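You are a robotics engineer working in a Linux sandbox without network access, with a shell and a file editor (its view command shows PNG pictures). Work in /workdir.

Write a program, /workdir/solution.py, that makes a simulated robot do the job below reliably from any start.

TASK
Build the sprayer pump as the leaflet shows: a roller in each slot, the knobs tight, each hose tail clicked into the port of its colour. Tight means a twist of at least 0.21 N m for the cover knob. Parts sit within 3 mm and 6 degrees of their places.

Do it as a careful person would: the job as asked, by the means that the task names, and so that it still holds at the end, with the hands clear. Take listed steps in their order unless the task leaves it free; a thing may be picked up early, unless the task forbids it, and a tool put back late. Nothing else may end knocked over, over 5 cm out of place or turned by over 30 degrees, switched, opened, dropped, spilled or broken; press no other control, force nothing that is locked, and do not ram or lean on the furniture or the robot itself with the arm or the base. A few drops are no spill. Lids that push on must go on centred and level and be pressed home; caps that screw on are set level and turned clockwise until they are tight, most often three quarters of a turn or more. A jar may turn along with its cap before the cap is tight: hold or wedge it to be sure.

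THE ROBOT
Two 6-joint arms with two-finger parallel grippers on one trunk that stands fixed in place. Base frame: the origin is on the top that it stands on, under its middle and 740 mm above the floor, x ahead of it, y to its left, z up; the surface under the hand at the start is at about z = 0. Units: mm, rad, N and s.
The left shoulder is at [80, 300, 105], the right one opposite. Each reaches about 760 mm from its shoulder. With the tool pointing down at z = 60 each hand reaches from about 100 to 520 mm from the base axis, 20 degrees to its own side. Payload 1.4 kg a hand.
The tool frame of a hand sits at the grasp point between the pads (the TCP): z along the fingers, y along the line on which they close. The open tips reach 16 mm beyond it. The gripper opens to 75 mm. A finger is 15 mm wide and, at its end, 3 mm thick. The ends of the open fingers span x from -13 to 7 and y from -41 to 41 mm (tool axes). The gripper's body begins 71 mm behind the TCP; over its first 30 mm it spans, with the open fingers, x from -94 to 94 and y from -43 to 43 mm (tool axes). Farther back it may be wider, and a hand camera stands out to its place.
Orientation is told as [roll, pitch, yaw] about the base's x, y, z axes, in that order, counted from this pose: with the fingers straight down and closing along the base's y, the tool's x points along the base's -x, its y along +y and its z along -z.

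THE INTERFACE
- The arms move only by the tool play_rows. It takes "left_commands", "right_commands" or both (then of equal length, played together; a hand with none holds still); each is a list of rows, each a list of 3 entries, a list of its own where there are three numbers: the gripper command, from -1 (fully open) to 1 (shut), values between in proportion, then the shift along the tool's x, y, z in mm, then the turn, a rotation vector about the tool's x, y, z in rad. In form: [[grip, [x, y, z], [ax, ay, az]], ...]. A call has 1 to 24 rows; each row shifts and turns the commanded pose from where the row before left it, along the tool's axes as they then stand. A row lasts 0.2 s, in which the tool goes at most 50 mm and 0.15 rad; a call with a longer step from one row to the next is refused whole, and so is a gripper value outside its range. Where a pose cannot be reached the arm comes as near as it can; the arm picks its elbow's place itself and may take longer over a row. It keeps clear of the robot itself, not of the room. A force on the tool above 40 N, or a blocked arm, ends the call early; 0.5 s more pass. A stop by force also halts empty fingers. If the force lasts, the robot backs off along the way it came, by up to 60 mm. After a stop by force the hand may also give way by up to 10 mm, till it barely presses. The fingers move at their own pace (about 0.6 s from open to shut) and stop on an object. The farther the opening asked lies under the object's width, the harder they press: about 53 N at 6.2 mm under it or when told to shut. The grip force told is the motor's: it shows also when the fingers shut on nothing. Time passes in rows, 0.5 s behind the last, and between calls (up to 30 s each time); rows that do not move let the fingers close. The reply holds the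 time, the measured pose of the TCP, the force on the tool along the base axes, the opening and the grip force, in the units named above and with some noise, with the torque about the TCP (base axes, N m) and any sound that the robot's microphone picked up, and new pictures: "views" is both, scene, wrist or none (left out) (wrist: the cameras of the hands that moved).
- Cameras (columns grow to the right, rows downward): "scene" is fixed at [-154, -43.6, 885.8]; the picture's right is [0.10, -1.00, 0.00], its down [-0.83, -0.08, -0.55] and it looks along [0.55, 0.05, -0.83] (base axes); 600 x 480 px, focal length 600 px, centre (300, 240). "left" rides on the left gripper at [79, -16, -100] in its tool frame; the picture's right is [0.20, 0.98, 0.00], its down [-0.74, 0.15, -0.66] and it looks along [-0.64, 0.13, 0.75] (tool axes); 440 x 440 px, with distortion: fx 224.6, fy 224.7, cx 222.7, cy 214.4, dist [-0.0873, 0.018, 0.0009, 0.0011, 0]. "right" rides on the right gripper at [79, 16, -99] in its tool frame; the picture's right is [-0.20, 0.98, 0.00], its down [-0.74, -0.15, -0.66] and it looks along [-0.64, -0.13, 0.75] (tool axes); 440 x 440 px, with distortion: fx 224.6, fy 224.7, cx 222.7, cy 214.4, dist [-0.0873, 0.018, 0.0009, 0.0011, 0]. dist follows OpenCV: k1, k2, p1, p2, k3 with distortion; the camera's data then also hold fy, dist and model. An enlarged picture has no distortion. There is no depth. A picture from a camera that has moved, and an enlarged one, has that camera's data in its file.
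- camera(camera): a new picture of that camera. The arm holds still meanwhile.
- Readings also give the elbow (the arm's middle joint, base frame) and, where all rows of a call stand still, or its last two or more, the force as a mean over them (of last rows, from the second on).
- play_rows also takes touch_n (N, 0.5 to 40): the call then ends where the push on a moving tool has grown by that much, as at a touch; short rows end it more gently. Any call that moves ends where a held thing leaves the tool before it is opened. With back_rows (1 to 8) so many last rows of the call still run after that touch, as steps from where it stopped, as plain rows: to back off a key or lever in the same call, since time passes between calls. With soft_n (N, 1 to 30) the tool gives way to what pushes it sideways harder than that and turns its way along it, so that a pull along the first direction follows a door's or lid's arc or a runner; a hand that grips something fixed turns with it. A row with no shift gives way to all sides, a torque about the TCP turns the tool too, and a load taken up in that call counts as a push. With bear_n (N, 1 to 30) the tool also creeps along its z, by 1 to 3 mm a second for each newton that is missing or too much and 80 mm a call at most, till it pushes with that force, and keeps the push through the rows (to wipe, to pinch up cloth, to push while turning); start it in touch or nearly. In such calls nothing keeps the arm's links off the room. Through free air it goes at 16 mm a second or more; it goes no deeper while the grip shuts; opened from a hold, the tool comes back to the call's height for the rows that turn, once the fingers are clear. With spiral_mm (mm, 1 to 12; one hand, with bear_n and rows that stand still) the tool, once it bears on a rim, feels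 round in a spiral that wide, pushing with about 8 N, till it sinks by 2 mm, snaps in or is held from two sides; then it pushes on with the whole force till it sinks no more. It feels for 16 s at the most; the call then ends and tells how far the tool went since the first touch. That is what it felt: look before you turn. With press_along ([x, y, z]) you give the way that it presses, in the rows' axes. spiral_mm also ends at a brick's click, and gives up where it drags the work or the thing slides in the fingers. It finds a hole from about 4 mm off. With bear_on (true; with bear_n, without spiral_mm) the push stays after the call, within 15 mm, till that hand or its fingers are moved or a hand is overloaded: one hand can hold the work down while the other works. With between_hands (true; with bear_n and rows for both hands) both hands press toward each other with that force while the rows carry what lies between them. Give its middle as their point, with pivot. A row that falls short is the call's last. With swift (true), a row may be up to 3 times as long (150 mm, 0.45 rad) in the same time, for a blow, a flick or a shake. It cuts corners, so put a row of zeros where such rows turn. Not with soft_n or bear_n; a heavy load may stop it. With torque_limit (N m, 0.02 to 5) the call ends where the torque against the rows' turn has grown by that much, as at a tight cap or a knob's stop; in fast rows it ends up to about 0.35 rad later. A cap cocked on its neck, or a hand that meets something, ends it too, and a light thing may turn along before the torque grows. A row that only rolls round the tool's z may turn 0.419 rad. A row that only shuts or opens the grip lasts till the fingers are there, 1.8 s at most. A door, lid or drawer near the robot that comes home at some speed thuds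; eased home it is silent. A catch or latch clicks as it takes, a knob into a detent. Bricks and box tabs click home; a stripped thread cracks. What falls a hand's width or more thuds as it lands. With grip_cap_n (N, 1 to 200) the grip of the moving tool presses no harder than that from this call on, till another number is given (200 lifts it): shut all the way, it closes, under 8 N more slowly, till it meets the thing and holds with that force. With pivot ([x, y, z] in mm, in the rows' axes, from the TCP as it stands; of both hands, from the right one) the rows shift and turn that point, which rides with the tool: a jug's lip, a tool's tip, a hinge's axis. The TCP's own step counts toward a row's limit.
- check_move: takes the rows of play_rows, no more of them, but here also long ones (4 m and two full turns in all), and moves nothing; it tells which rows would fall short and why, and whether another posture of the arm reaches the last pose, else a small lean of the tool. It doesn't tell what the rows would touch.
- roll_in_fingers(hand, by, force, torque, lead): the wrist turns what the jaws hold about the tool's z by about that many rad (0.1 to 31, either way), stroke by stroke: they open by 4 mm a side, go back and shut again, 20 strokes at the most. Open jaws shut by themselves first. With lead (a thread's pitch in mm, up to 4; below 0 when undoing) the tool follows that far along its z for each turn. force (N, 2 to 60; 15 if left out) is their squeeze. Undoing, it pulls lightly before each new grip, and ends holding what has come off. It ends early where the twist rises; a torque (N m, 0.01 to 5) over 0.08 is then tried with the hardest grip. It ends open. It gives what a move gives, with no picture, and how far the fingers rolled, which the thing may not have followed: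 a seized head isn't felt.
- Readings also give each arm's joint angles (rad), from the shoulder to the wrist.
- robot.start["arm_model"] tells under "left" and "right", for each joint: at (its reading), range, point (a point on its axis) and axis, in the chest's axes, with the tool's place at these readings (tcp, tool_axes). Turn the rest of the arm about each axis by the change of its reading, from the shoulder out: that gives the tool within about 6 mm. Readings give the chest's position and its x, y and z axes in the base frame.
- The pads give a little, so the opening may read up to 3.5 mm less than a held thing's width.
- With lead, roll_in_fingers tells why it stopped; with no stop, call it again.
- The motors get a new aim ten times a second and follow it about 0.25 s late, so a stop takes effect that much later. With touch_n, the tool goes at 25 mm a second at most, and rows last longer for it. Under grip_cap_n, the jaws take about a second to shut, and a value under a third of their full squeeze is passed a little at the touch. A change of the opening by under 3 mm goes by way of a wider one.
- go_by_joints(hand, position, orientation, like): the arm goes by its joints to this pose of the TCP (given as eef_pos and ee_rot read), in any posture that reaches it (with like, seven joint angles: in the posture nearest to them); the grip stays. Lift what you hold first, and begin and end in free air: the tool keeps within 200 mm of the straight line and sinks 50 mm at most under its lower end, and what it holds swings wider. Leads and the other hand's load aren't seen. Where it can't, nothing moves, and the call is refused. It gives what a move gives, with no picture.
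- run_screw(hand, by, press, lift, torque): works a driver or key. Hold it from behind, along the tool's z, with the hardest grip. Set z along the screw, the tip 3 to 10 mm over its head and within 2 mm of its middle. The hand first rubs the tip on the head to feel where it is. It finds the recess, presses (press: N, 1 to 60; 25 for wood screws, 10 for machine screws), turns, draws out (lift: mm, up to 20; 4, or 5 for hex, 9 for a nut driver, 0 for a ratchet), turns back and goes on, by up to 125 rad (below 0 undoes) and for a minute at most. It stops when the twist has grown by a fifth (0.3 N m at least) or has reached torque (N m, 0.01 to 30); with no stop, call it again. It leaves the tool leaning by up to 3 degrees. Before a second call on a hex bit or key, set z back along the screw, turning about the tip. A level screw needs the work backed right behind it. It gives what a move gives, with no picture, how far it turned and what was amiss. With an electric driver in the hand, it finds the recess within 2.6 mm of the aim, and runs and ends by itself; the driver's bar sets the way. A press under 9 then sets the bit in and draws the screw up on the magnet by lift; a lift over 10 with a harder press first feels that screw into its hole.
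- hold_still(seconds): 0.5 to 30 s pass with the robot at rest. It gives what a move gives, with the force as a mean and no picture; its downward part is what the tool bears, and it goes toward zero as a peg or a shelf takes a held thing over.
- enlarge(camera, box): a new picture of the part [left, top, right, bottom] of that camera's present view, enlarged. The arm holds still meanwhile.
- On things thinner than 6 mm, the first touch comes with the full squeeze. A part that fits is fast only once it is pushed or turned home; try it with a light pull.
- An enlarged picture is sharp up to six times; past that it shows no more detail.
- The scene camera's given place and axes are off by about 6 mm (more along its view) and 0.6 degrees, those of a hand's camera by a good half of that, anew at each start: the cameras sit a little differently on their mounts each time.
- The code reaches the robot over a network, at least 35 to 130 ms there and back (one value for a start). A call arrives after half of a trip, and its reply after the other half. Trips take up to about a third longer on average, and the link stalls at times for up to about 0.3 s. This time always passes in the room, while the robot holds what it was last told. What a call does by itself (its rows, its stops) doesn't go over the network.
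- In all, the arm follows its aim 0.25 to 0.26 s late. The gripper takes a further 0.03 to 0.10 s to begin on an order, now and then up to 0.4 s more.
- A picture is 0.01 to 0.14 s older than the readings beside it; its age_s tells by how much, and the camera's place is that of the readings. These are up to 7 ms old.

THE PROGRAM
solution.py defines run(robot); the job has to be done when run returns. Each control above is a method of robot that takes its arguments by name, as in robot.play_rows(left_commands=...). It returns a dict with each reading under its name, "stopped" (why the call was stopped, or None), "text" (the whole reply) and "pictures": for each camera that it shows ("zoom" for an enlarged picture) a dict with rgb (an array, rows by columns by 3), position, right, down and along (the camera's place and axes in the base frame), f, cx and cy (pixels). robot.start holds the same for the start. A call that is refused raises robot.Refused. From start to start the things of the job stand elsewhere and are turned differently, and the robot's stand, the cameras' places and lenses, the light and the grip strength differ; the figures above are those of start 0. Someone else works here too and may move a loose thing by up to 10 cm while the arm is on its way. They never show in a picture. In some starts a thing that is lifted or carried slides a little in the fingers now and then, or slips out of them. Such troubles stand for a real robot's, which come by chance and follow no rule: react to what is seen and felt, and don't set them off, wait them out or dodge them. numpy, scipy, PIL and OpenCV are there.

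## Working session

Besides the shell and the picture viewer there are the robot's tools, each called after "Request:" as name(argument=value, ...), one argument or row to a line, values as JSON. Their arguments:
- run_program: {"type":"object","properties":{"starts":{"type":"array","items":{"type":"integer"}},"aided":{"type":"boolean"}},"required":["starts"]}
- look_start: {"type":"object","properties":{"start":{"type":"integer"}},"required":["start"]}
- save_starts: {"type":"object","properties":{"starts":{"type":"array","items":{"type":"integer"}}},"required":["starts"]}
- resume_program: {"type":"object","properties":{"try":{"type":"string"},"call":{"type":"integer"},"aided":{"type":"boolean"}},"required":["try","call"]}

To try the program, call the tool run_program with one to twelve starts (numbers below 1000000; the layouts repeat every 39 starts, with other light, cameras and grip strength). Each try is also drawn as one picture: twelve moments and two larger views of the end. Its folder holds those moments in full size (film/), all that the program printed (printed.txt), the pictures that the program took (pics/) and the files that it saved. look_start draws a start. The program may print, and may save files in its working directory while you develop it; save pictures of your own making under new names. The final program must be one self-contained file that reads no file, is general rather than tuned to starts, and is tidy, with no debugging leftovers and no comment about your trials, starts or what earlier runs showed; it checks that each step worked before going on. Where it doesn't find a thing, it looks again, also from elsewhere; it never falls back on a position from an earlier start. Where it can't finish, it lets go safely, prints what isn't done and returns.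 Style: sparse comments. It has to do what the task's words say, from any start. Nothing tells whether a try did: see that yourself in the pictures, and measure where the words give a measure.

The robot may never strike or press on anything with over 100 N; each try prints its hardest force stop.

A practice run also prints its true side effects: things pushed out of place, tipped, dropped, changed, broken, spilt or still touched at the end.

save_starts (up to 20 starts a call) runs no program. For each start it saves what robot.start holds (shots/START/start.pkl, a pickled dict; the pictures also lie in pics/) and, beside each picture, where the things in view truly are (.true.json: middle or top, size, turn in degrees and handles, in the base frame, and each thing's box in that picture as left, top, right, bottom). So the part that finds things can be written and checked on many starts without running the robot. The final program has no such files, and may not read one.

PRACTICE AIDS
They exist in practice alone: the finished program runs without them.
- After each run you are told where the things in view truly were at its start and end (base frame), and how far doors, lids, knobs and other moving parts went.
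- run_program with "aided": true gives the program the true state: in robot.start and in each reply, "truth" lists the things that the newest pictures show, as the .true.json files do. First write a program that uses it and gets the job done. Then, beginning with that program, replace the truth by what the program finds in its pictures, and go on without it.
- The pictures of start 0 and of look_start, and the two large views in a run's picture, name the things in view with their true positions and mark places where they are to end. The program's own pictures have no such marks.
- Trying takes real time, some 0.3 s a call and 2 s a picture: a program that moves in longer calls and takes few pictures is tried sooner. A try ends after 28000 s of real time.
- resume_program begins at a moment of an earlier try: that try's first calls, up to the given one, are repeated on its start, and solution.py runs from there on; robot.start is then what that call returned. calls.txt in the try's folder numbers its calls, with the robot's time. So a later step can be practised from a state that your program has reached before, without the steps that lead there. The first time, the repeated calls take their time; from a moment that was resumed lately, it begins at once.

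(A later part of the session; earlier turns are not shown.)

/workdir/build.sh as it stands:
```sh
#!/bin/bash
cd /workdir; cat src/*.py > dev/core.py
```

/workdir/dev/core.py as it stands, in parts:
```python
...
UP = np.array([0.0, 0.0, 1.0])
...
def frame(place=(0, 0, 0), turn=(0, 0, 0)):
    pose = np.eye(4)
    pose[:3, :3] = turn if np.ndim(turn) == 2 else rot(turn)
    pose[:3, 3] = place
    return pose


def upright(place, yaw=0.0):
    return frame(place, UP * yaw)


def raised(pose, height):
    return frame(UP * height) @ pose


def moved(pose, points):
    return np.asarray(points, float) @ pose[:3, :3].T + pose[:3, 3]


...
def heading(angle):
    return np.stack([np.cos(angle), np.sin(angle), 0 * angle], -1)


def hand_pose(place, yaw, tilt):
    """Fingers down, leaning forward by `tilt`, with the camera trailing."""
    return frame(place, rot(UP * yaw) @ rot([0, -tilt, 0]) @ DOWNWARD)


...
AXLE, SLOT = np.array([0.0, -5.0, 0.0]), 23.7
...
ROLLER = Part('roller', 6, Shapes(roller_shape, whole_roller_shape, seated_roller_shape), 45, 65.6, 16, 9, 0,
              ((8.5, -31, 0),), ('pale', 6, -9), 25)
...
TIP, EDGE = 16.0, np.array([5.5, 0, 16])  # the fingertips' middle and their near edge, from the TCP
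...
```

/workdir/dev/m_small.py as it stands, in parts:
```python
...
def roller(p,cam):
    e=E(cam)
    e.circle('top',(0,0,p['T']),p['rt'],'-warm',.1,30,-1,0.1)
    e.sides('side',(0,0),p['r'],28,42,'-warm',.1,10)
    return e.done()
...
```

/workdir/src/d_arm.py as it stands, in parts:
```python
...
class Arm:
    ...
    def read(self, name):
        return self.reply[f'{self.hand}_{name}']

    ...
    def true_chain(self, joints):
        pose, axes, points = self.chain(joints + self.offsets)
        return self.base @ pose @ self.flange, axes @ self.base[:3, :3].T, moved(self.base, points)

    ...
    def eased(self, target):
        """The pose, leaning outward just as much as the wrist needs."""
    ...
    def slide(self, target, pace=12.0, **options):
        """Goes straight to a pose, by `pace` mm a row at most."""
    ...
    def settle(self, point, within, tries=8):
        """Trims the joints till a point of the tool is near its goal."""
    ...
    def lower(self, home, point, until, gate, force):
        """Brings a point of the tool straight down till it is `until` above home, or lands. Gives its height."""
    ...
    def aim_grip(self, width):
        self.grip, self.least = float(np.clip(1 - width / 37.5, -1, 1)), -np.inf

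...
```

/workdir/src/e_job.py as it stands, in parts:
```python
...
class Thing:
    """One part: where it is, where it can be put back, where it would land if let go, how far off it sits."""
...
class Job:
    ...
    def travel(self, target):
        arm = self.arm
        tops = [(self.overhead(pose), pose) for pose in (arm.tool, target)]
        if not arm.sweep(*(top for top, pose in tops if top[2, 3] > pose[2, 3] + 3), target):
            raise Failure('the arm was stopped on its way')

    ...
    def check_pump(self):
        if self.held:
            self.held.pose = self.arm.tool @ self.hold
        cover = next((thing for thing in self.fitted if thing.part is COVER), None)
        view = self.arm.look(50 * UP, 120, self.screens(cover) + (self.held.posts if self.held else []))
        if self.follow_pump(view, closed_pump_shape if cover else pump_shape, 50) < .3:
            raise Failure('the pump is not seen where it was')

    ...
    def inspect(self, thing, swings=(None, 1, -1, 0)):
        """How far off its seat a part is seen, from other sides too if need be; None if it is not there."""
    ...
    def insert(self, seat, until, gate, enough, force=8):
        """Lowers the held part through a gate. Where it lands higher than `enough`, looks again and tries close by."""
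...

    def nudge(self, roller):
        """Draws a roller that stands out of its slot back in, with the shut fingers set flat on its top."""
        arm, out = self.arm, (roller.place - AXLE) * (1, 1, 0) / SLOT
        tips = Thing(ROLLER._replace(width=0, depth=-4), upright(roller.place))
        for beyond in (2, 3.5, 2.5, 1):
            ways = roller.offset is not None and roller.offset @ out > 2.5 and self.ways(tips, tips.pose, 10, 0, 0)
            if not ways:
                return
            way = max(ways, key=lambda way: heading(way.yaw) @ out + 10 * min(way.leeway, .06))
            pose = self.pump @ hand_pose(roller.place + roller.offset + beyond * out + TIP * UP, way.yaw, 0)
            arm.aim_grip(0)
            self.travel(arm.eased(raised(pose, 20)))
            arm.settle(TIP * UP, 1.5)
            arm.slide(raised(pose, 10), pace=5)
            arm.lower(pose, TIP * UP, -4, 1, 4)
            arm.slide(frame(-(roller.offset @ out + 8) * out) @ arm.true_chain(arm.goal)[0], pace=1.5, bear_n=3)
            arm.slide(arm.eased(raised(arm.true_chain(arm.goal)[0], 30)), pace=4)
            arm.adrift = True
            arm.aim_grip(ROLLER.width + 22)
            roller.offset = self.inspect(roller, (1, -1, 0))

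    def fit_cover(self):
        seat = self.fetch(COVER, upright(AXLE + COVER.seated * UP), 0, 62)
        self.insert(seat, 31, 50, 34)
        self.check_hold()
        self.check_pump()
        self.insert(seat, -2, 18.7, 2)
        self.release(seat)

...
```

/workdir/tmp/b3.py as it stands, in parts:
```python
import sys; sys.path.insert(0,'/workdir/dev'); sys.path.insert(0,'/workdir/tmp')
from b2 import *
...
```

Request:
resume_program(
  try="030_start5",
  call=362,
  aided=true,
)

```text
start 5: the program ran to its end; ended at 550 s after 123 calls; force stops 0; side effects: none; picture: runs/037_start5/film.png
truly, at the start (base frame, mm): rotor middle [537.0, 134.0, 60.0], turned -135.0 degrees; roller middle [527.0, 258.0, 30.0], turned -135.0 degrees; roller middle [491.0, 223.0, 30.0], turned -135.0 degrees; roller middle [456.0, 187.0, 30.0], turned -135.0 degrees; roller middle [490.0, 295.0, 30.0], turned -135.0 degrees; roller middle [455.0, 260.0, 30.0], turned -135.0 degrees; roller middle [419.0, 224.0, 30.0], turned -135.0 degrees; pump cover middle [261.0, -140.0, 39.0], turned -135.0 degrees; bearing middle [329.0, 166.0, 24.0], turned -135.0 degrees; cover knob middle [202.0, -4.0, 26.0], turned -135.0 degrees; cover knob middle [158.0, -47.0, 26.0], turned -135.0 degrees; cover knob middle [114.0, -91.0, 26.0], turned -135.0 degrees; green hose tail middle [279.0, 117.0, 43.0], turned -135.0 degrees; lid middle [315.0, -428.0, 173.0], turned -135.0 degrees; spray can middle [315.0, -428.0, 89.0], turned -135.0 degrees; pump body middle [370.0, 40.0, 49.0], turned -135.0 degrees
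truly, at the end (base frame, mm): rotor middle [361.0, 49.0, 70.0], turned -133.0 degrees; roller middle [384.0, 43.0, 50.0], turned -129.0 degrees; roller middle [368.0, 27.0, 50.0], turned 174.0 degrees; roller middle [344.0, 31.0, 50.0], turned 136.0 degrees; roller middle [378.0, 66.0, 50.0], turned -104.0 degrees; roller middle [354.0, 72.0, 50.0], turned -62.0 degrees; roller middle [338.0, 55.0, 50.0], turned 76.0 degrees; pump cover middle [261.0, -140.0, 39.0], turned -135.0 degrees; bearing middle [329.0, 166.0, 24.0], turned -135.0 degrees; cover knob middle [202.0, -4.0, 26.0], turned -135.0 degrees; cover knob middle [158.0, -47.0, 26.0], turned -135.0 degrees; cover knob middle [114.0, -91.0, 26.0], turned -135.0 degrees; green hose tail middle [279.0, 117.0, 43.0], turned -135.0 degrees; lid middle [315.0, -428.0, 173.0], turned -135.0 degrees; pump body middle [370.0, 40.0, 49.0], turned -135.0 degrees; sprayer pump board middle [357.0, 53.0, 15.0], turned -135.0 degrees
roller 3 [23. -4. 66.]
    r 29.0 t0 est 29.4
    r 24.8 t0 est 25.2
roller 4 [-24.  -5.  66.]
    r 29.0 t0 est 28.6
    r 24.0 t0 est 23.5
roller 5 [11. 16. 66.]
    r 30.3 t0 est 31.1
    r 23.3 t0 est 24.3
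roller 6 [-13.  16.  66.]
    r 30.1 t0 est 30.2
    r 24.0 t0 est 23.8
```

Request:
resume_program(
  try="030_start7",
  call=363,
  aided=true,
)

```text
start 7: the program ran to its end; ended at 528 s after 117 calls; force stops 0; side effects: none; picture: runs/038_start7/film.png
truly, at the start (base frame, mm): rotor middle [537.0, 134.0, 60.0], turned -135.0 degrees; roller middle [527.0, 258.0, 30.0], turned -135.0 degrees; roller middle [491.0, 223.0, 30.0], turned -135.0 degrees; roller middle [456.0, 187.0, 30.0], turned -135.0 degrees; roller middle [490.0, 295.0, 30.0], turned -135.0 degrees; roller middle [455.0, 260.0, 30.0], turned -135.0 degrees; roller middle [419.0, 224.0, 30.0], turned -135.0 degrees; pump cover middle [261.0, -140.0, 39.0], turned -135.0 degrees; bearing middle [329.0, 166.0, 24.0], turned -135.0 degrees; cover knob middle [202.0, -4.0, 26.0], turned -135.0 degrees; cover knob middle [158.0, -47.0, 26.0], turned -135.0 degrees; cover knob middle [114.0, -91.0, 26.0], turned -135.0 degrees; green hose tail middle [279.0, 117.0, 43.0], turned -135.0 degrees; red hose tail middle [237.0, 74.0, 43.0], turned -135.0 degrees; lid middle [315.0, -428.0, 173.0], turned -135.0 degrees; spray can middle [315.0, -428.0, 89.0], turned -135.0 degrees
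truly, at the end (base frame, mm): rotor middle [361.0, 50.0, 70.0], turned -133.0 degrees; roller middle [384.0, 45.0, 50.0], turned -141.0 degrees; roller middle [368.0, 27.0, 50.0], turned 175.0 degrees; roller middle [345.0, 33.0, 50.0], turned 124.0 degrees; roller middle [377.0, 67.0, 50.0], turned -115.0 degrees; roller middle [354.0, 73.0, 50.0], turned -59.0 degrees; roller middle [337.0, 56.0, 50.0], turned 87.0 degrees; pump cover middle [261.0, -140.0, 39.0], turned -135.0 degrees; bearing middle [329.0, 166.0, 24.0], turned -135.0 degrees; cover knob middle [202.0, -4.0, 26.0], turned -135.0 degrees; cover knob middle [158.0, -47.0, 26.0], turned -135.0 degrees; cover knob middle [114.0, -91.0, 26.0], turned -135.0 degrees; green hose tail middle [279.0, 117.0, 43.0], turned -135.0 degrees; red hose tail middle [237.0, 74.0, 43.0], turned -135.0 degrees; lid middle [315.0, -428.0, 173.0], turned -135.0 degrees; pump body middle [370.0, 40.0, 49.0], turned -135.0 degrees
roller 3 [24. -5. 66.]
    r 27.6 t0 est 28.0
    r 22.6 t0 est 23.0
roller 4 [-24.  -5.  66.]
    r 28.3 t0 est 28.8
    r 24.1 t0 est 24.0
roller 5 [12. 16. 66.]
    r 30.6 t0 est 30.7
    r 23.3 t0 est 24.0
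roller 6 [-13.  15.  66.]
    r 27.9 t0 est 27.9
    r 23.6 t0 est 23.4
```

Request:
resume_program(
  try="030_start1",
  call=366,
  aided=true,
)

```text
start 1: the program ran to its end; ended at 720 s after 225 calls; force stops 0; side effects: none; picture: runs/039_start1/film.png
truly, at the start (base frame, mm): rotor middle [537.0, 134.0, 60.0], turned -135.0 degrees; roller middle [527.0, 258.0, 30.0], turned -135.0 degrees; roller middle [491.0, 223.0, 30.0], turned -135.0 degrees; roller middle [456.0, 187.0, 30.0], turned -135.0 degrees; roller middle [490.0, 295.0, 30.0], turned -135.0 degrees; roller middle [455.0, 260.0, 30.0], turned -135.0 degrees; roller middle [419.0, 224.0, 30.0], turned -135.0 degrees; pump cover middle [261.0, -140.0, 39.0], turned -135.0 degrees; bearing middle [329.0, 166.0, 24.0], turned -135.0 degrees; cover knob middle [202.0, -4.0, 26.0], turned -135.0 degrees; cover knob middle [158.0, -47.0, 26.0], turned -135.0 degrees; cover knob middle [114.0, -91.0, 26.0], turned -135.0 degrees; green hose tail middle [279.0, 117.0, 43.0], turned -135.0 degrees; lid middle [315.0, -428.0, 173.0], turned -135.0 degrees; spray can middle [315.0, -428.0, 89.0], turned -135.0 degrees; ear defenders middle [159.0, -499.0, 41.0], turned -155.0 degrees
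truly, at the end (base frame, mm): rotor middle [360.0, 50.0, 70.0], turned -134.0 degrees; roller middle [385.0, 43.0, 50.0], turned -139.0 degrees; roller middle [369.0, 21.0, 50.0], turned 150.0 degrees; roller middle [344.0, 33.0, 50.0], turned 15.0 degrees; roller middle [377.0, 67.0, 50.0], turned -107.0 degrees; roller middle [354.0, 73.0, 50.0], turned -51.0 degrees; roller middle [338.0, 56.0, 50.0], turned 75.0 degrees; pump cover middle [261.0, -140.0, 39.0], turned -135.0 degrees; bearing middle [329.0, 166.0, 24.0], turned -135.0 degrees; cover knob middle [202.0, -4.0, 26.0], turned -135.0 degrees; cover knob middle [158.0, -47.0, 26.0], turned -135.0 degrees; cover knob middle [114.0, -91.0, 26.0], turned -135.0 degrees; green hose tail middle [279.0, 117.0, 43.0], turned -135.0 degrees; lid middle [315.0, -428.0, 173.0], turned -135.0 degrees; pump body middle [370.0, 40.0, 49.0], turned -135.0 degrees; sprayer pump board middle [357.0, 53.0, 15.0], turned -135.0 degrees
roller 3 [23. -4. 66.]
    r 29.0 t0 est 28.9
    r 23.4 t0 est 23.7
roller 4 [-24.  -5.  66.]
    r 29.0 t0 est 29.1
    r 24.0 t0 est 24.3
roller 5 [12. 16. 66.]
    r 34.4 t0 est 34.2
    r 32.5 t0 est 32.6
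    r 31.6 t0 est 31.5
    r 29.4 t0 est 29.4
    r 29.6 t0 est 29.9
roller 6 [-12.  16.  66.]
    r 29.1 t0 est 28.1
    r 26.9 t0 est 26.9
    r 25.0 t0 est 25.1
```

Request:
resume_program(
  try="030_start4",
  call=350,
  aided=true,
)

```text
start 4: the program ran to its end; ended at 511 s after 122 calls; force stops 0; side effects: none; picture: runs/040_start4/film.png
truly, at the start (base frame, mm): rotor middle [537.0, 134.0, 60.0], turned -135.0 degrees; roller middle [527.0, 258.0, 30.0], turned -135.0 degrees; roller middle [491.0, 223.0, 30.0], turned -135.0 degrees; roller middle [456.0, 187.0, 30.0], turned -135.0 degrees; roller middle [490.0, 295.0, 30.0], turned -135.0 degrees; roller middle [455.0, 260.0, 30.0], turned -135.0 degrees; roller middle [419.0, 224.0, 30.0], turned -135.0 degrees; pump cover middle [261.0, -140.0, 39.0], turned -135.0 degrees; bearing middle [329.0, 166.0, 24.0], turned -135.0 degrees; cover knob middle [202.0, -4.0, 26.0], turned -135.0 degrees; cover knob middle [158.0, -47.0, 26.0], turned -135.0 degrees; cover knob middle [114.0, -91.0, 26.0], turned -135.0 degrees; green hose tail middle [279.0, 117.0, 43.0], turned -135.0 degrees; red hose tail middle [237.0, 74.0, 43.0], turned -135.0 degrees; lid middle [315.0, -428.0, 173.0], turned -135.0 degrees; spray can middle [315.0, -428.0, 89.0], turned -135.0 degrees
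truly, at the end (base frame, mm): rotor middle [361.0, 50.0, 70.0], turned -135.0 degrees; roller middle [384.0, 44.0, 50.0], turned -147.0 degrees; roller middle [367.0, 27.0, 50.0], turned -174.0 degrees; roller middle [344.0, 33.0, 50.0], turned 149.0 degrees; roller middle [378.0, 66.0, 50.0], turned -123.0 degrees; roller middle [355.0, 74.0, 50.0], turned -57.0 degrees; roller middle [336.0, 55.0, 50.0], turned 86.0 degrees; pump cover middle [261.0, -140.0, 39.0], turned -135.0 degrees; bearing middle [329.0, 166.0, 24.0], turned -135.0 degrees; cover knob middle [202.0, -4.0, 26.0], turned -135.0 degrees; cover knob middle [158.0, -47.0, 26.0], turned -135.0 degrees; cover knob middle [114.0, -91.0, 26.0], turned -135.0 degrees; green hose tail middle [279.0, 117.0, 43.0], turned -135.0 degrees; red hose tail middle [237.0, 74.0, 43.0], turned -135.0 degrees; lid middle [315.0, -428.0, 173.0], turned -135.0 degrees; pump body middle [370.0, 40.0, 49.0], turned -135.0 degrees
roller 3 [24. -5. 66.]
    r 27.6 t0 est 28.1
    r 23.3 t0 est 23.6
roller 4 [-24.  -5.  66.]
    r 29.0 t0 est 28.7
    r 24.0 t0 est 24.4
roller 5 [12. 16. 66.]
    r 30.6 t0 est 30.2
    r 23.0 t0 est 23.5
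roller 6 [-12.  16.  66.]
    r 31.0 t0 est 31.4
    r 23.8 t0 est 24.1
```

```bash
cd /workdir && awk '/NUDGE/{n++} n>=5 && n<=5' runs/039_start1/dbg.txt | grep -v "^   T" | cut -c1-150 | head -80
```

```text
NUDGE 10.5
 436  517.2 n40 tip   15.6  29.9  89.0 lag  -0.7   2.1   3.0 |   0.5   0.5   0.6 F   0.0 -10.8  -3.5 Tz 0.07 s0 1.0 w 0.0 42.9  
 437  518.0 n1  tip   16.0  25.5  84.5 lag  -0.4  -2.1  -1.6 |  -0.5   0.3   0.1 F  -0.4   6.8   1.0 Tz 0.09 s0 0.2 w 0.0 42.6  
 438  519.1 n1  tip   16.2  28.8  88.1 lag  -0.3   1.1   2.0 |   0.1   0.2  -0.1 F   0.5  -0.8   1.4 Tz 0.03 s0 1.0 w 0.0 43.0  
 439  519.9 n1  tip   15.7  26.3  85.6 lag  -0.8  -1.2  -0.5 |  -0.4   0.2  -0.2 F   0.6   7.2   3.4 Tz 0.08 s0 1.0 w 0.0 43.1  
 440  520.8 n1  tip   16.3  26.3  85.0 lag  -0.1  -1.3  -1.1 |  -0.5   0.2  -0.2 F   0.3   3.7   0.9 Tz 0.07 s0 1.0 w 0.0 43.0  
 441  521.6 n1  tip   16.4  26.4  85.0 lag  -0.0  -1.1  -1.1 |  -0.5   0.2  -0.2 F  -0.4  -5.5  -3.0 Tz 0.07 s0 1.0 w 0.0 43.4  
 442  522.7 n2  tip   17.0  28.9  77.3 lag   0.5   1.9   1.2 |   1.1   0.1  -0.2 F   0.3  -8.8  -2.4 Tz 0.00 s0 0.2 w 0.0 42.8  
 443  523.5 n1  tip   17.1  26.3  74.8 lag   0.6  -0.6   1.2 |   0.5   0.2  -0.1 F   0.9   0.6   3.1 Tz 0.05 s0 1.0 w 0.0 42.7  
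 444  524.4 n1  tip   16.6  26.4  73.9 lag   0.1  -0.4   1.3 |   0.3   0.2  -0.1 F  -0.2 -11.5  -3.3 Tz 0.01 s0 -0.6 w 0.0 43.5  
 445  525.2 n1  tip   17.2  25.6  73.3 lag   0.6  -1.1   3.2 |   0.2   0.1  -0.1 F  -0.6  -0.2   1.9 Tz -0.01 s0 -0.6 w 0.0 43.3  
 446  526.0 n1  tip   16.5  26.1  71.4 lag   0.0  -0.6   2.6 |   0.0   0.2  -0.0 F   0.2  -2.7   1.0 Tz 0.01 s0 -1.0 w 0.0 42.8  
 447  526.9 n1  tip   16.4  25.8  69.4 lag  -0.1  -0.9   2.2 |  -0.1   0.2  -0.1 F   1.3   1.9   2.1 Tz 0.02 s0 -1.0 w 0.0 43.3  
 448  527.7 n1  tip   16.3  26.3  68.6 lag  -0.2  -0.4   1.4 |   0.0   0.2  -0.0 F   0.8  -0.2   2.2 Tz 0.03 s0 -1.0 w 0.0 42.7  
 449  528.5 n1  tip   16.5  26.7  66.9 lag  -0.1   0.0   0.7 |  -0.2   0.1  -0.1 F   0.1 -10.3  -2.2 Tz 0.06 s0 -0.6 w 0.0 42.6  
 450  529.4 n1  tip   17.2  27.8  65.6 lag   0.7   1.0   1.8 |   0.0   0.2  -0.1 F  -0.1  -0.4   2.0 Tz 0.04 s0 -0.6 w 0.0 43.2  
 451  530.2 n1  tip   17.2  28.1  65.5 lag   0.7   1.3   2.7 |   0.1   0.2  -0.1 F  -0.1  -0.7   3.0 Tz 0.02 s0 -0.6 w 0.0 43.0  
 452  531.1 n1  tip   16.4  27.9  64.6 lag  -0.1   1.1   2.7 |   0.1   0.2  -0.0 F   0.6   8.9   7.5 Tz 0.02 s0 -1.0 w 0.0 43.0  
 453  531.9 n1  tip   16.4  27.8  64.6 lag  -0.1   1.0   2.3 |   0.4   0.2  -0.1 F   2.1   8.4   8.5 Tz 0.02 s0 -1.0 w 0.0 43.3  
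 454  532.7 n1  tip   16.8  27.6  64.8 lag   0.3   0.7   1.8 |   0.5   0.2  -0.1 F  -0.0   9.1   7.7 Tz 0.10 s0 -0.6 w 0.0 43.0  
 455  533.6 n1  tip   16.7  27.5  64.8 lag   0.2   0.6   1.4 |   0.6   0.1  -0.2 F   0.7   8.9   7.5 Tz 0.04 s0 -0.6 w 0.0 43.0  
 456  536.9 n13 tip    9.4  13.2  65.5 lag   1.9   2.6   2.1 |   1.1   0.0  -0.3 F   1.8   8.2   5.9 Tz 0.05 s0 -1.0 w 0.0 43.1  {'bear_n': 3}
 457  539.3 n8  tip    9.5  10.6  92.3 lag   2.0  -0.6  -1.2 |  -0.1  -0.4  -0.3 F  -0.4   0.7  -3.7 Tz 0.04 s0 -1.0 w 0.0 42.7  
  ANCHOR left ok [-0.71 -0.33 0.30 | 0.11 0.00 0.00]
 460  549.2 n39 tip  -17.2  31.6 139.5 lag  -0.5  -1.7   0.6 |  -0.2   0.6  -0.7 F  -1.7   4.8   4.3 Tz -0.06 s0 -1.0 w 38.0 0.1  
  fit v99 pump (0.31 0.18 0.57 yaw -0.1 lean -0.02 -0.06) d [1.01 0.77 0.02 | 0.31 0.12 -0.28] share 0.72 n 53
  SEATV roller v99 merit 1.00 off [3.84 7.73 0.01]
  fit v99 seated_roller (15.83 24.05 66.22 yaw -67.6 lean 0.01 -0.08) d [-0.07 0.07 0.02 | -0.03 0.03 -0.00] share 0.91 n 40
  SEAT roller [3.88 7.82 0.03]
  SEATT roller est seat (11.95 16.22 66.19 yaw -67.6 lean -0.02 -0.06) true [15.6 23.5 50. ] 288.0 0 [34.0, 65.0]
 464  559.2 n39 tip   15.4  25.0  89.8 lag  -2.0  -3.1   3.5 |  -0.1   0.3   0.7 F   0.4   1.1   2.9 Tz 0.05 s0 1.0 w 0.0 42.7  
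 465  560.0 n1  tip   16.6  28.5  85.6 lag  -0.8   0.4  -0.6 |  -0.2   0.3   0.5 F  -0.5  -8.9  -3.0 Tz 0.04 s0 1.0 w 0.0 43.4  
 466  561.0 n2  tip   16.8  32.0  75.6 lag  -0.6   4.7  -0.7 |   0.6   0.6   0.4 F  -0.4 -11.4  -3.3 Tz 0.04 s0 1.0 w 0.0 43.2  
 467  561.9 n1  tip   17.7  27.3  72.2 lag   0.3   0.3  -1.6 |  -0.5   0.5   0.3 F   0.7   5.3   2.0 Tz 0.02 s0 1.0 w 0.0 43.4  
 468  562.7 n1  tip   17.1  23.7  68.4 lag  -0.3  -3.1  -4.0 |  -1.3   0.6   0.2 F  -0.1  10.7   2.2 Tz 0.08 s0 1.0 w 0.0 43.8  
 469  563.5 n1  tip   17.8  25.7  68.2 lag   0.4  -1.2  -4.3 |  -0.9   0.6   0.2 F  -0.2   9.1   1.8 Tz 0.06 s0 1.0 w 0.0 42.8  
 470  564.4 n1  tip   17.9  26.9  68.8 lag   0.5  -0.1  -2.4 |  -0.7   0.6   0.1 F  -0.7  -7.0  -2.5 Tz 0.03 s0 0.2 w 0.0 42.9  
 471  565.2 n1  tip   17.4  26.9  66.6 lag  -0.0  -0.1  -2.1 |  -0.7   0.6   0.1 F   0.2   5.5   2.3 Tz 0.08 s0 0.2 w 0.0 43.0  
 472  566.0 n1  tip   17.6  26.8  65.5 lag   0.2  -0.1  -2.2 |  -0.8   0.6   0.1 F  -0.2   8.9   5.2 Tz 0.06 s0 -0.2 w 0.0 42.9  
 473  566.9 n1  tip   17.7  26.9  65.1 lag   0.3  -0.0  -2.3 |  -0.7   0.6   0.0 F  -1.3   0.5   1.8 Tz 0.02 s0 1.0 w 0.0 42.8  
 474  567.8 n1  tip   18.1  26.8  64.9 lag   0.6  -0.1  -1.2 |  -0.6   0.5  -0.0 F  -0.2   8.0   8.5 Tz 0.04 s0 0.2 w 0.0 42.7  
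 475  568.6 n1  tip   18.2  27.0  64.7 lag   0.8   0.0  -2.0 |  -0.6   0.5  -0.0 F   0.8  -4.5   2.3 Tz 0.00 s0 0.2 w 0.0 43.1  
 476  569.4 n1  tip   17.6  26.8  64.6 lag   0.2  -0.1  -1.0 |  -0.7   0.6   0.0 F  -0.0   0.7   6.1 Tz 0.05 s0 1.0 w 0.0 43.0  
 477  570.3 n1  tip   17.7  27.0  64.7 lag   0.3   0.0  -0.8 |  -0.7   0.6   0.1 F  -0.2 -11.2  -0.5 Tz 0.01 s0 0.2 w 0.0 42.8  
 478  571.1 n1  tip   18.1  26.9  64.4 lag   0.6  -0.2   0.9 |  -0.2   0.5   0.0 F   0.7   3.7   9.0 Tz -0.04 s0 0.2 w 0.0 43.3  
 479  574.2 n12 tip   13.1  18.8  64.8 lag   3.8   6.4   1.3 |   0.9   0.1   0.0 F   1.1   8.8   6.0 Tz 0.03 s0 -1.0 w 0.0 43.1  {'bear_n': 3}
 480  576.4 n8  tip   13.3  17.9  90.0 lag   4.0   4.9  -3.5 |  -0.1  -0.4  -0.3 F  -0.4   1.6  -2.2 Tz -0.02 s0 -1.0 w 0.0 42.7  
  ANCHOR left ok [0.23 -0.22 0.20 | 0.00 -0.00 -0.11]
 483  586.6 n39 tip  -15.4  30.8 139.2 lag  -0.1  -3.0   0.3 |  -0.3   0.7  -0.7 F   0.9  -1.8   1.3 Tz -0.03 s0 -1.0 w 38.0 0.0  
  fit v100 pump (-0.09 0.11 0.49 yaw -0.1 lean 0.12 -0.17) d [-0.39 -0.07 -0.07 | 0.10 0.14 -0.04] share 0.76 n 56
  SEATV roller v100 merit 1.00 off [3.41 6.67 0.01]
  fit v100 seated_roller (15.27 22.84 66.16 yaw -67.6 lean 0.16 -0.20) d [-0.08 0.17 0.03 | -0.03 0.04 -0.00] share 0.98 n 43
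  SEAT roller [3.53 6.81 0.04]
  SEATT roller est seat (11.73 16.03 66.12 yaw -67.6 lean 0.12 -0.17) true [14.8 22.8 50. ] 286.0 0 [34.0, 65.0]
 487  596.8 n39 tip   12.9  22.5  89.0 lag  -3.4  -3.5   2.8 |  -0.0   0.4   0.5 F   0.0  -0.6   3.2 Tz 0.06 s0 1.0 w 0.0 43.1  
 488  597.6 n1  tip   14.8  23.9  86.3 lag  -1.5  -2.0   0.1 |  -0.2   0.3   0.4 F  -0.8  -9.2  -3.0 Tz 0.01 s0 1.0 w 0.0 43.3  
 489  598.4 n1  tip   17.2  26.6  85.5 lag   0.8   0.6  -0.7 |  -0.1   0.2   0.0 F  -0.3  -9.9  -2.2 Tz 0.03 s0 1.0 w 0.0 43.4  
 490  599.4 n2  tip   17.2  30.9  75.4 lag   0.8   5.6  -0.7 |   0.8   0.6  -0.1 F  -0.7 -10.0  -3.3 Tz 0.05 s0 1.0 w 0.0 43.2  
 491  600.3 n1  tip   17.2  22.5  69.6 lag   0.9  -2.3  -4.1 |  -0.8   0.6  -0.2 F  -0.3  10.0   1.5 Tz 0.02 s0 1.0 w 0.0 43.1  
 492  601.2 n1  tip   17.1  25.2  70.9 lag   0.8   0.2  -2.8 |  -0.2   0.6  -0.2 F  -0.2  -6.6  -2.8 Tz 0.01 s0 0.2 w 0.0 43.0  
 493  602.0 n1  tip   16.9  26.3  71.2 lag   0.6   1.2   0.0 |  -0.1   0.6  -0.2 F   0.4   1.0   3.5 Tz 0.03 s0 0.2 w 0.0 42.8  
 494  602.8 n1  tip   17.0  25.0  69.7 lag   0.6   0.0  -1.5 |  -0.3   0.6  -0.1 F  -0.3  -8.5  -2.1 Tz -0.04 s0 1.0 w 0.0 43.4  
 495  603.6 n1  tip   17.0  24.8  68.8 lag   0.7  -0.1  -0.7 |  -0.4   0.6  -0.1 F   0.7   0.4   2.9 Tz 0.01 s0 -0.2 w 0.0 43.4  
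 496  604.5 n1  tip   17.1  24.9  68.7 lag   0.7  -0.1  -0.4 |  -0.4   0.6  -0.1 F  -0.1   0.6   2.1 Tz 0.04 s0 -0.2 w 0.0 43.1  
 497  605.3 n1  tip   16.6  25.5  68.3 lag   0.3   0.5  -0.3 |  -0.4   0.6  -0.1 F  -0.2  -4.6   0.2 Tz 0.03 s0 -0.2 w 0.0 43.2  
 498  606.1 n1  tip   16.7  25.0  66.5 lag   0.4   0.1  -0.8 |  -0.5   0.6  -0.0 F  -0.1   1.5   2.4 Tz 0.01 s0 0.2 w 0.0 43.1  
 499  607.0 n1  tip   16.3  24.6  65.8 lag  -0.0  -0.3  -1.0 |  -0.5   0.6  -0.1 F   0.5   2.5   2.0 Tz 0.01 s0 -0.2 w 0.0 43.7  
 500  607.8 n1  tip   16.6  25.2  65.1 lag   0.3   0.3  -0.5 |  -0.5   0.6  -0.1 F   0.6  -9.7  -2.3 Tz 0.00 s0 -0.2 w 0.0 43.0  
 501  608.6 n1  tip   16.8  24.9  63.8 lag   0.4  -0.0   0.7 |  -0.5   0.6  -0.1 F   0.6   7.6   8.3 Tz 0.01 s0 -0.2 w 0.0 42.9  
 502  609.5 n1  tip   16.4  25.0  64.0 lag   0.0   0.0  -0.1 |  -0.4   0.6  -0.1 F   0.7  -1.3   3.1 Tz 0.01 s0 -0.2 w 0.0 42.9  
 503  610.3 n1  tip   16.4  25.0  64.0 lag   0.0   0.0   0.8 |  -0.4   0.6  -0.1 F   0.9  -1.4   2.0 Tz 0.00 s0 -0.2 w 0.0 43.1  
 504  611.1 n1  tip   16.2  25.0  63.8 lag  -0.1   0.0   2.0 |  -0.5   0.6  -0.0 F   0.6   1.4   6.1 Tz -0.01 s0 -0.2 w 0.0 43.2  
 505  614.0 n11 tip   11.8  18.3  64.8 lag   3.0   7.2   2.9 |   0.8   0.0  -0.2 F   2.2   9.0   5.8 Tz 0.04 s0 -1.0 w 0.0 42.9  {'bear_n': 3}
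 506  616.2 n8  tip   11.2  15.9  91.2 lag   2.4   4.5  -0.7 |  -0.1  -0.1  -0.1 F   0.0  -3.1  -4.0 Tz -0.01 s0 -1.0 w 0.0 43.5  
  ANCHOR left ok [-0.57 -0.08 -0.41 | 0.06 0.00 0.06]
 509  626.4 n40 tip  -15.1  30.1 138.7 lag   0.5  -3.4  -0.2 |  -0.5   0.5  -0.5 F   1.3  -6.8  -3.4 Tz -0.06 s0 -1.0 w 38.1 0.0  
  fit v101 pump (0.18 0.46 0.16 yaw -0.2 lean 0.22 -0.43) d [0.27 0.35 -0.33 | 0.26 0.10 -0.05] share 0.74 n 57
  SEATV roller v101 merit 1.00 off [2.22 5.3  0.03]
  fit v101 seated_roller (14.57 21.10 65.89 yaw -67.7 lean 0.26 -0.45) d [0.33 0.11 0.03 | -0.03 0.04 -0.00] share 0.93 n 41
  SEAT roller [2.44 5.04 0.06]
```

```bash
cd /workdir && python3 - <<'E'
import sys; sys.path.insert(0,'/workdir/tmp'); from ed import *
s=open(J).read()
a=s.index('    def nudge(self, roller):'); b=s.index('    def fit_cover(self):')
s=s[:a]+'''    def nudge(self, roller):
        """Draws a roller that stands out of its slot back in, with the shut fingers set flat on its top."""
        arm, out = self.arm, (roller.place - AXLE) * (1, 1, 0) / SLOT
        tips = Thing(ROLLER._replace(width=0, depth=-4), upright(roller.place))
        for beyond in (2, 3, 1, 3.5, 2):
            ways = roller.offset is not None and roller.offset @ out > 2.5 and self.ways(tips, tips.pose, 10, 0, 0)
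            if not ways:
                return
            way = max(ways, key=lambda way: heading(way.yaw) @ out + 10 * min(way.leeway, .06))
            touch = hand_pose(roller.place + roller.offset + beyond * out + TIP * UP, way.yaw, 0)
            arm.aim_grip(0)
            self.travel(arm.eased(raised(self.pump @ touch, 24)))
            arm.settle(TIP * UP, 1.5)
            arm.slide(raised(self.pump @ touch, 12), pace=5)
            self.check_pump()
            arm.lower(self.pump @ touch, TIP * UP, -4, 1, 4)
            for _ in range(3):
                left = (moved(inv(self.pump) @ arm.tool, TIP * UP) - roller.place) @ out + 5
                arm.slide(frame(-max(left, 0) * out) @ arm.true_chain(arm.goal)[0], pace=1.5, bear_n=3)
            arm.slide(arm.eased(raised(arm.true_chain(arm.goal)[0], 30)), pace=4)
            arm.adrift = True
            arm.aim_grip(ROLLER.width + 22)
            roller.offset = self.inspect(roller, (1, -1, 0))

'''+s[b:]
open(J,'w').write(s)
E
./build.sh
```

```text
(no output)
```

Request:
resume_program(
  try="030_start1",
  call=366,
  aided=true,
)

```text
start 1: the program ran to its end; ended at 716 s after 224 calls; force stops 0; side effects: none; picture: runs/041_start1/film.png
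truly, at the start (base frame, mm): rotor middle [537.0, 134.0, 60.0], turned -135.0 degrees; roller middle [527.0, 258.0, 30.0], turned -135.0 degrees; roller middle [491.0, 223.0, 30.0], turned -135.0 degrees; roller middle [456.0, 187.0, 30.0], turned -135.0 degrees; roller middle [490.0, 295.0, 30.0], turned -135.0 degrees; roller middle [455.0, 260.0, 30.0], turned -135.0 degrees; roller middle [419.0, 224.0, 30.0], turned -135.0 degrees; pump cover middle [261.0, -140.0, 39.0], turned -135.0 degrees; bearing middle [329.0, 166.0, 24.0], turned -135.0 degrees; cover knob middle [202.0, -4.0, 26.0], turned -135.0 degrees; cover knob middle [158.0, -47.0, 26.0], turned -135.0 degrees; cover knob middle [114.0, -91.0, 26.0], turned -135.0 degrees; green hose tail middle [279.0, 117.0, 43.0], turned -135.0 degrees; lid middle [315.0, -428.0, 173.0], turned -135.0 degrees; spray can middle [315.0, -428.0, 89.0], turned -135.0 degrees; ear defenders middle [159.0, -499.0, 41.0], turned -155.0 degrees
truly, at the end (base frame, mm): rotor middle [360.0, 50.0, 70.0], turned -136.0 degrees; roller middle [383.0, 43.0, 50.0], turned -141.0 degrees; roller middle [367.0, 25.0, 50.0], turned 123.0 degrees; roller middle [343.0, 33.0, 50.0], turned 14.0 degrees; roller middle [377.0, 66.0, 50.0], turned -106.0 degrees; roller middle [354.0, 73.0, 50.0], turned -51.0 degrees; roller middle [338.0, 56.0, 50.0], turned 75.0 degrees; pump cover middle [261.0, -140.0, 39.0], turned -135.0 degrees; bearing middle [329.0, 166.0, 24.0], turned -135.0 degrees; cover knob middle [202.0, -3.0, 26.0], turned -135.0 degrees; cover knob middle [158.0, -47.0, 26.0], turned -135.0 degrees; cover knob middle [114.0, -91.0, 26.0], turned -135.0 degrees; green hose tail middle [279.0, 117.0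, 43.0], turned -135.0 degrees; lid middle [315.0, -428.0, 173.0], turned -135.0 degrees; pump body middle [370.0, 40.0, 49.0], turned -135.0 degrees; sprayer pump board middle [357.0, 53.0, 15.0], turned -135.0 degrees
roller 3 [23. -4. 66.]
    r 29.0 t0 est 28.9
    r 23.3 t0 est 23.9
roller 4 [-24.  -5.  66.]
    r 29.0 t0 est 27.7
    r 23.3 t0 est 23.7
roller 5 [12. 16. 66.]
    r 34.4 t0 est 34.2
    r 33.5 t0 est 33.5
    r 33.5 t0 est 33.5
    r 32.0 t0 est 32.1
    r 25.0 t0 est 24.8
roller 6 [-12.  16.  66.]
    r 29.1 t0 est 28.7
    r 23.0 t0 est 22.9
```

```bash
cd /workdir && sed -i 's/for beyond in (2, 3, 1, 3.5, 2):/for beyond in (3.5, 2, 4.5, 3, 1):/' src/e_job.py && ./build.sh
```

```text
(no output)
```

Request:
resume_program(
  try="030_start1",
  call=366,
  aided=true,
)

```text
start 1: the program ran to its end; ended at 842 s after 307 calls; force stops 0; side effects: none; picture: runs/042_start1/film.png
truly, at the start (base frame, mm): rotor middle [537.0, 134.0, 60.0], turned -135.0 degrees; roller middle [527.0, 258.0, 30.0], turned -135.0 degrees; roller middle [491.0, 223.0, 30.0], turned -135.0 degrees; roller middle [456.0, 187.0, 30.0], turned -135.0 degrees; roller middle [490.0, 295.0, 30.0], turned -135.0 degrees; roller middle [455.0, 260.0, 30.0], turned -135.0 degrees; roller middle [419.0, 224.0, 30.0], turned -135.0 degrees; pump cover middle [261.0, -140.0, 39.0], turned -135.0 degrees; bearing middle [329.0, 166.0, 24.0], turned -135.0 degrees; cover knob middle [202.0, -4.0, 26.0], turned -135.0 degrees; cover knob middle [158.0, -47.0, 26.0], turned -135.0 degrees; cover knob middle [114.0, -91.0, 26.0], turned -135.0 degrees; green hose tail middle [279.0, 117.0, 43.0], turned -135.0 degrees; lid middle [315.0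, -428.0, 173.0], turned -135.0 degrees; spray can middle [315.0, -428.0, 89.0], turned -135.0 degrees; ear defenders middle [159.0, -499.0, 41.0], turned -155.0 degrees
truly, at the end (base frame, mm): rotor middle [360.0, 50.0, 70.0], turned -135.0 degrees; roller middle [383.0, 44.0, 50.0], turned -140.0 degrees; roller middle [367.0, 27.0, 50.0], turned 123.0 degrees; roller middle [344.0, 33.0, 50.0], turned 13.0 degrees; roller middle [377.0, 66.0, 50.0], turned -107.0 degrees; roller middle [354.0, 73.0, 50.0], turned -51.0 degrees; roller middle [338.0, 56.0, 50.0], turned 75.0 degrees; pump cover middle [261.0, -140.0, 39.0], turned -135.0 degrees; bearing middle [329.0, 166.0, 24.0], turned -135.0 degrees; cover knob middle [202.0, -3.0, 26.0], turned -135.0 degrees; cover knob middle [158.0, -47.0, 26.0], turned -135.0 degrees; cover knob middle [114.0, -91.0, 26.0], turned -135.0 degrees; green hose tail middle [279.0, 117.0, 43.0], turned -135.0 degrees; lid middle [315.0, -428.0, 173.0], turned -135.0 degrees; pump body middle [370.0, 40.0, 49.0], turned -135.0 degrees; sprayer pump board middle [357.0, 53.0, 15.0], turned -135.0 degrees
roller 3 [23. -4. 66.]
    r 29.0 t0 est 28.9
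    r 28.3 t0 est 28.8
    r 28.3 t0 est 29.2
    r 28.3 t0 est 29.1
    r 24.0 t0 est 24.2
roller 4 [-24.  -5.  66.]
    r 29.0 t0 est 28.0
    r 24.0 t0 est 23.8
roller 5 [12. 16. 66.]
    r 34.4 t0 est 34.2
    r 33.5 t0 est 33.7
    r 33.5 t0 est 33.6
    r 31.3 t0 est 31.9
    r 22.1 t0 est 22.6
roller 6 [-12.  16.  66.]
    r 29.1 t0 est 28.5
    r 22.8 t0 est 22.8
```

Request:
resume_program(
  try="030_start10",
  call=393,
  aided=true,
)

```text
start 10: the program ran to its end; ended at 757 s after 248 calls; force stops 0; side effects: none; picture: runs/043_start10/film.png
truly, at the start (base frame, mm): rotor middle [537.0, 134.0, 60.0], turned -135.0 degrees; roller middle [527.0, 258.0, 30.0], turned -135.0 degrees; roller middle [491.0, 223.0, 30.0], turned -135.0 degrees; roller middle [456.0, 187.0, 30.0], turned -135.0 degrees; roller middle [490.0, 295.0, 30.0], turned -135.0 degrees; roller middle [455.0, 260.0, 30.0], turned -135.0 degrees; roller middle [419.0, 224.0, 30.0], turned -135.0 degrees; pump cover middle [261.0, -140.0, 39.0], turned -135.0 degrees; bearing middle [329.0, 166.0, 24.0], turned -135.0 degrees; cover knob middle [202.0, -4.0, 26.0], turned -135.0 degrees; cover knob middle [158.0, -47.0, 26.0], turned -135.0 degrees; cover knob middle [114.0, -91.0, 26.0], turned -135.0 degrees; green hose tail middle [279.0, 117.0, 43.0], turned -135.0 degrees; red hose tail middle [237.0, 74.0, 43.0], turned -135.0 degrees; lid middle [315.0, -428.0, 173.0], turned -135.0 degrees; spray can middle [315.0, -428.0, 89.0], turned -135.0 degrees
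truly, at the end (base frame, mm): rotor middle [361.0, 50.0, 70.0], turned -136.0 degrees; roller middle [386.0, 42.0, 50.0], turned -145.0 degrees; roller middle [366.0, 26.0, 50.0], turned -172.0 degrees; roller middle [343.0, 32.0, 50.0], turned 142.0 degrees; roller middle [378.0, 66.0, 50.0], turned -119.0 degrees; roller middle [355.0, 73.0, 50.0], turned -70.0 degrees; roller middle [337.0, 56.0, 50.0], turned 82.0 degrees; pump cover middle [261.0, -140.0, 39.0], turned -135.0 degrees; bearing middle [329.0, 166.0, 24.0], turned -135.0 degrees; cover knob middle [202.0, -4.0, 26.0], turned -135.0 degrees; cover knob middle [158.0, -47.0, 26.0], turned -135.0 degrees; cover knob middle [114.0, -91.0, 26.0], turned -135.0 degrees; green hose tail middle [279.0, 117.0, 43.0], turned -135.0 degrees; red hose tail middle [237.0, 74.0, 43.0], turned -135.0 degrees; lid middle [315.0, -428.0, 173.0], turned -135.0 degrees; pump body middle [370.0, 40.0, 49.0], turned -135.0 degrees
roller 3 [24. -5. 66.]
    r 29.0 t0 est 28.5
    r 28.3 t0 est 28.4
    r 29.0 t0 est 28.4
    r 28.3 t0 est 28.4
    r 28.3 t0 est 28.2
    r 24.0 t0 est 24.2
roller 4 [-23.  -5.  66.]
    r 27.6 t0 est 27.7
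    r 26.9 t0 est 27.4
    r 23.4 t0 est 24.1
roller 5 [12. 15. 66.]
    r 33.2 t0 est 33.1
    r 23.8 t0 est 25.3
roller 6 [-12.  16.  66.]
    r 26.2 t0 est 26.1
```

```bash
cd /workdir && sed -i 's/for beyond in (3.5, 2, 4.5, 3, 1):/for beyond in (1.5, .5, 2.5, 0, 3):/' src/e_job.py && ./build.sh && grep -H ":" runs/0[12]*_start*/printed.txt | grep -v "^runs/0[01]" | grep -i "slip\|slid\|longer\|missed\|not \|stopped\|would" | cut -c1-140 | head -70; cat dev/inject.py; cat tmp/sol_dev.py
```

```text
runs/025_start0/printed.txt:knob 3: it is no longer where it was
runs/025_start1/printed.txt:Stopped: gave up on the roller 6
runs/025_start1/printed.txt:Not done: roller 6, cover, bearing, knob 1, knob 2, knob 3, green hose tail, red hose tail
runs/025_start2/printed.txt:rotor: it would not go in
runs/025_start2/printed.txt:Stopped: it slipped out of the fingers
runs/025_start2/printed.txt:Not done: rotor, roller 1, roller 2, roller 3, roller 4, roller 5, roller 6, cover, bearing, knob 1, knob 2, kno
runs/025_start3/printed.txt:Stopped: gave up on the roller 6
runs/025_start3/printed.txt:Not done: roller 6, cover, bearing, knob 1, knob 2, knob 3, green hose tail, red hose tail
runs/025_start5/printed.txt:rotor: it would not go in
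runs/025_start5/printed.txt:rotor: it was not found
runs/025_start5/printed.txt:rotor: it was not found
runs/025_start5/printed.txt:rotor: it was not found
runs/025_start5/printed.txt:Stopped: gave up on the rotor
runs/025_start5/printed.txt:Not done: rotor, roller 1, roller 2, roller 3, roller 4, roller 5, roller 6, cover, bearing, knob 1, knob 2, kno
runs/025_start8/printed.txt:knob 1: it is no longer where it was
runs/025_start8/printed.txt:knob 1: it is no longer where it was
runs/025_start8/printed.txt:knob 1: it is no longer where it was
runs/025_start9/printed.txt:bearing: it is no longer where it was
runs/026_start1/printed.txt:Stopped: gave up on the roller 6
runs/026_start1/printed.txt:Not done: roller 6, cover, bearing, knob 1, knob 2, knob 3, green hose tail, red hose tail
runs/026_start13/printed.txt:Stopped: gave up on the roller 1
runs/026_start13/printed.txt:Not done: roller 1, roller 2, roller 3, roller 4, roller 5, roller 6, cover, bearing, knob 1, knob 2, knob 3, g
runs/026_start15/printed.txt:knob 3: the fingers missed it
runs/026_start15/printed.txt:knob 3: the fingers missed it
runs/026_start15/printed.txt:knob 3: it was not found
runs/026_start15/printed.txt:knob 3: it was not found
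runs/026_start15/printed.txt:knob 3: it was not found
runs/026_start15/printed.txt:knob 3: it was not found
runs/026_start15/printed.txt:Stopped: gave up on the knob 3
runs/026_start15/printed.txt:Not done: knob 3, green hose tail, red hose tail
runs/026_start16/printed.txt:roller 5: it has slid in the fingers
runs/026_start17/printed.txt:knob 2: it is no longer where it was
runs/026_start17/printed.txt:knob 2: it has slid in the fingers
runs/026_start3/printed.txt:roller 3: it is not in its place
runs/026_start3/printed.txt:roller 3: it would not go in
runs/026_start3/printed.txt:roller 3: it would not go in
runs/026_start3/printed.txt:roller 3: it would not go in
runs/026_start3/printed.txt:roller 3: it would not go in
runs/026_start3/printed.txt:roller 3: it would not go in
runs/026_start3/printed.txt:Stopped: gave up on the roller 3
runs/026_start3/printed.txt:Not done: roller 3, roller 4, roller 5, roller 6, cover, bearing, knob 1, knob 2, knob 3, green hose tail, red h
runs/028_start10/printed.txt:roller 3: it is no longer where it was
runs/028_start10/printed.txt:roller 3: it is no longer where it was
runs/028_start10/printed.txt:seating of the rollers: one is not home in its slot
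runs/028_start10/printed.txt:seating of the rollers: one is not home in its slot
runs/028_start10/printed.txt:seating of the rollers: one is not home in its slot
runs/028_start10/printed.txt:seating of the rollers: one is not home in its slot
runs/028_start10/printed.txt:seating of the rollers: one is not home in its slot
runs/028_start10/printed.txt:seating of the rollers: one is not home in its slot
runs/028_start10/printed.txt:Stopped: gave up on the seating of the rollers
runs/028_start10/printed.txt:Not done: seating of the rollers, cover, bearing, knob 1, knob 2, knob 3, green hose tail, red hose tail
runs/028_start11/printed.txt:bearing: it slipped out of the fingers
runs/028_start11/printed.txt:knob 3: it is no longer where it was
runs/028_start13/printed.txt:roller 2: it has slid in the fingers
runs/028_start13/printed.txt:roller 2: it has slid in the fingers
runs/028_start13/printed.txt:roller 2: it is no longer where it was
runs/028_start13/printed.txt:roller 2: it is no longer where it was
runs/028_start13/printed.txt:roller 2: it is no longer where it was
runs/028_start13/printed.txt:roller 2: it is no longer where it was
runs/028_start13/printed.txt:Stopped: gave up on the roller 2
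runs/028_start13/printed.txt:Not done: roller 2, roller 3, roller 4, roller 5, roller 6, seating of the rollers, cover, bearing, knob 1, kno
runs/028_start15/printed.txt:bearing: it slipped out of the fingers
runs/028_start3/printed.txt:seating of the rollers: one is not home in its slot
runs/028_start3/printed.txt:seating of the rollers: one is not home in its slot
runs/028_start3/printed.txt:seating of the rollers: one is not home in its slot
runs/028_start3/printed.txt:seating of the rollers: one is not home in its slot
runs/028_start3/printed.txt:seating of the rollers: one is not home in its slot
runs/028_start3/printed.txt:seating of the rollers: one is not home in its slot
runs/028_start3/printed.txt:Stopped: gave up on the seating of the rollers
runs/028_start3/printed.txt:Not done: seating of the rollers, cover, bearing, knob 1, knob 2, knob 3, green hose tail, red hose tail
"""dev only: faults of my own making, to exercise the recovery paths"""
import os, dbg, core
from dbg import *
START=int(os.getcwd().split('start')[-1]) if 'start' in os.getcwd() else -1
PLAN={}
STEP=[None]; DONE=set()
_at=core.Job.attempt
def at(s,name,step): STEP[0]=name; return _at(s,name,step)
core.Job.attempt=at
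def due(kind):
    for k in PLAN.get(START,[]):
        if k[0]==STEP[0] and k[1]==kind and k not in DONE: return k
_lower=core.Job.lower
def lower(s,seat,until,gate=-9,force=8):
    k=due('drop') or due('fail')
    if k and until<k[2]:
        DONE.add(k); h=_lower(s,seat,k[2],gate,force); say('INJECT',k,h)
        if k[1]=='drop': s.arm.open_to(s.held.part.width+6)
        raise Failure('injected '+k[1])
    return _lower(s,seat,until,gate,force)
core.Job.lower=lower
_rel=core.Job.release
def rel(s,seat):
    k=due('stray')
    if k:
        DONE.add(k); out=(seat[:3,3]-AXLE)*(1,1,0); out/=norm(out); say('INJECT',k)
        s.arm.slide(frame(out*k[2])@s.arm.true_chain(s.arm.goal)[0],pace=3); s.arm.settle(s.foot,1)
    return _rel(s,seat)
core.Job.release=rel
_rg=core.Job.regrip; N=[0]
def rg(s,*a):
    k=due('regrip'); r=_rg(s,*a)
    if k:
        N[0]+=1
        if N[0]>=k[2]: DONE.add(k); N[0]=0; say('INJECT',k); raise Failure('injected')
    return r
core.Job.regrip=rg
import sys; sys.path.insert(0,'/workdir/dev')
from dbg import *
def run(robot):
    core.run(Counter(robot))
```

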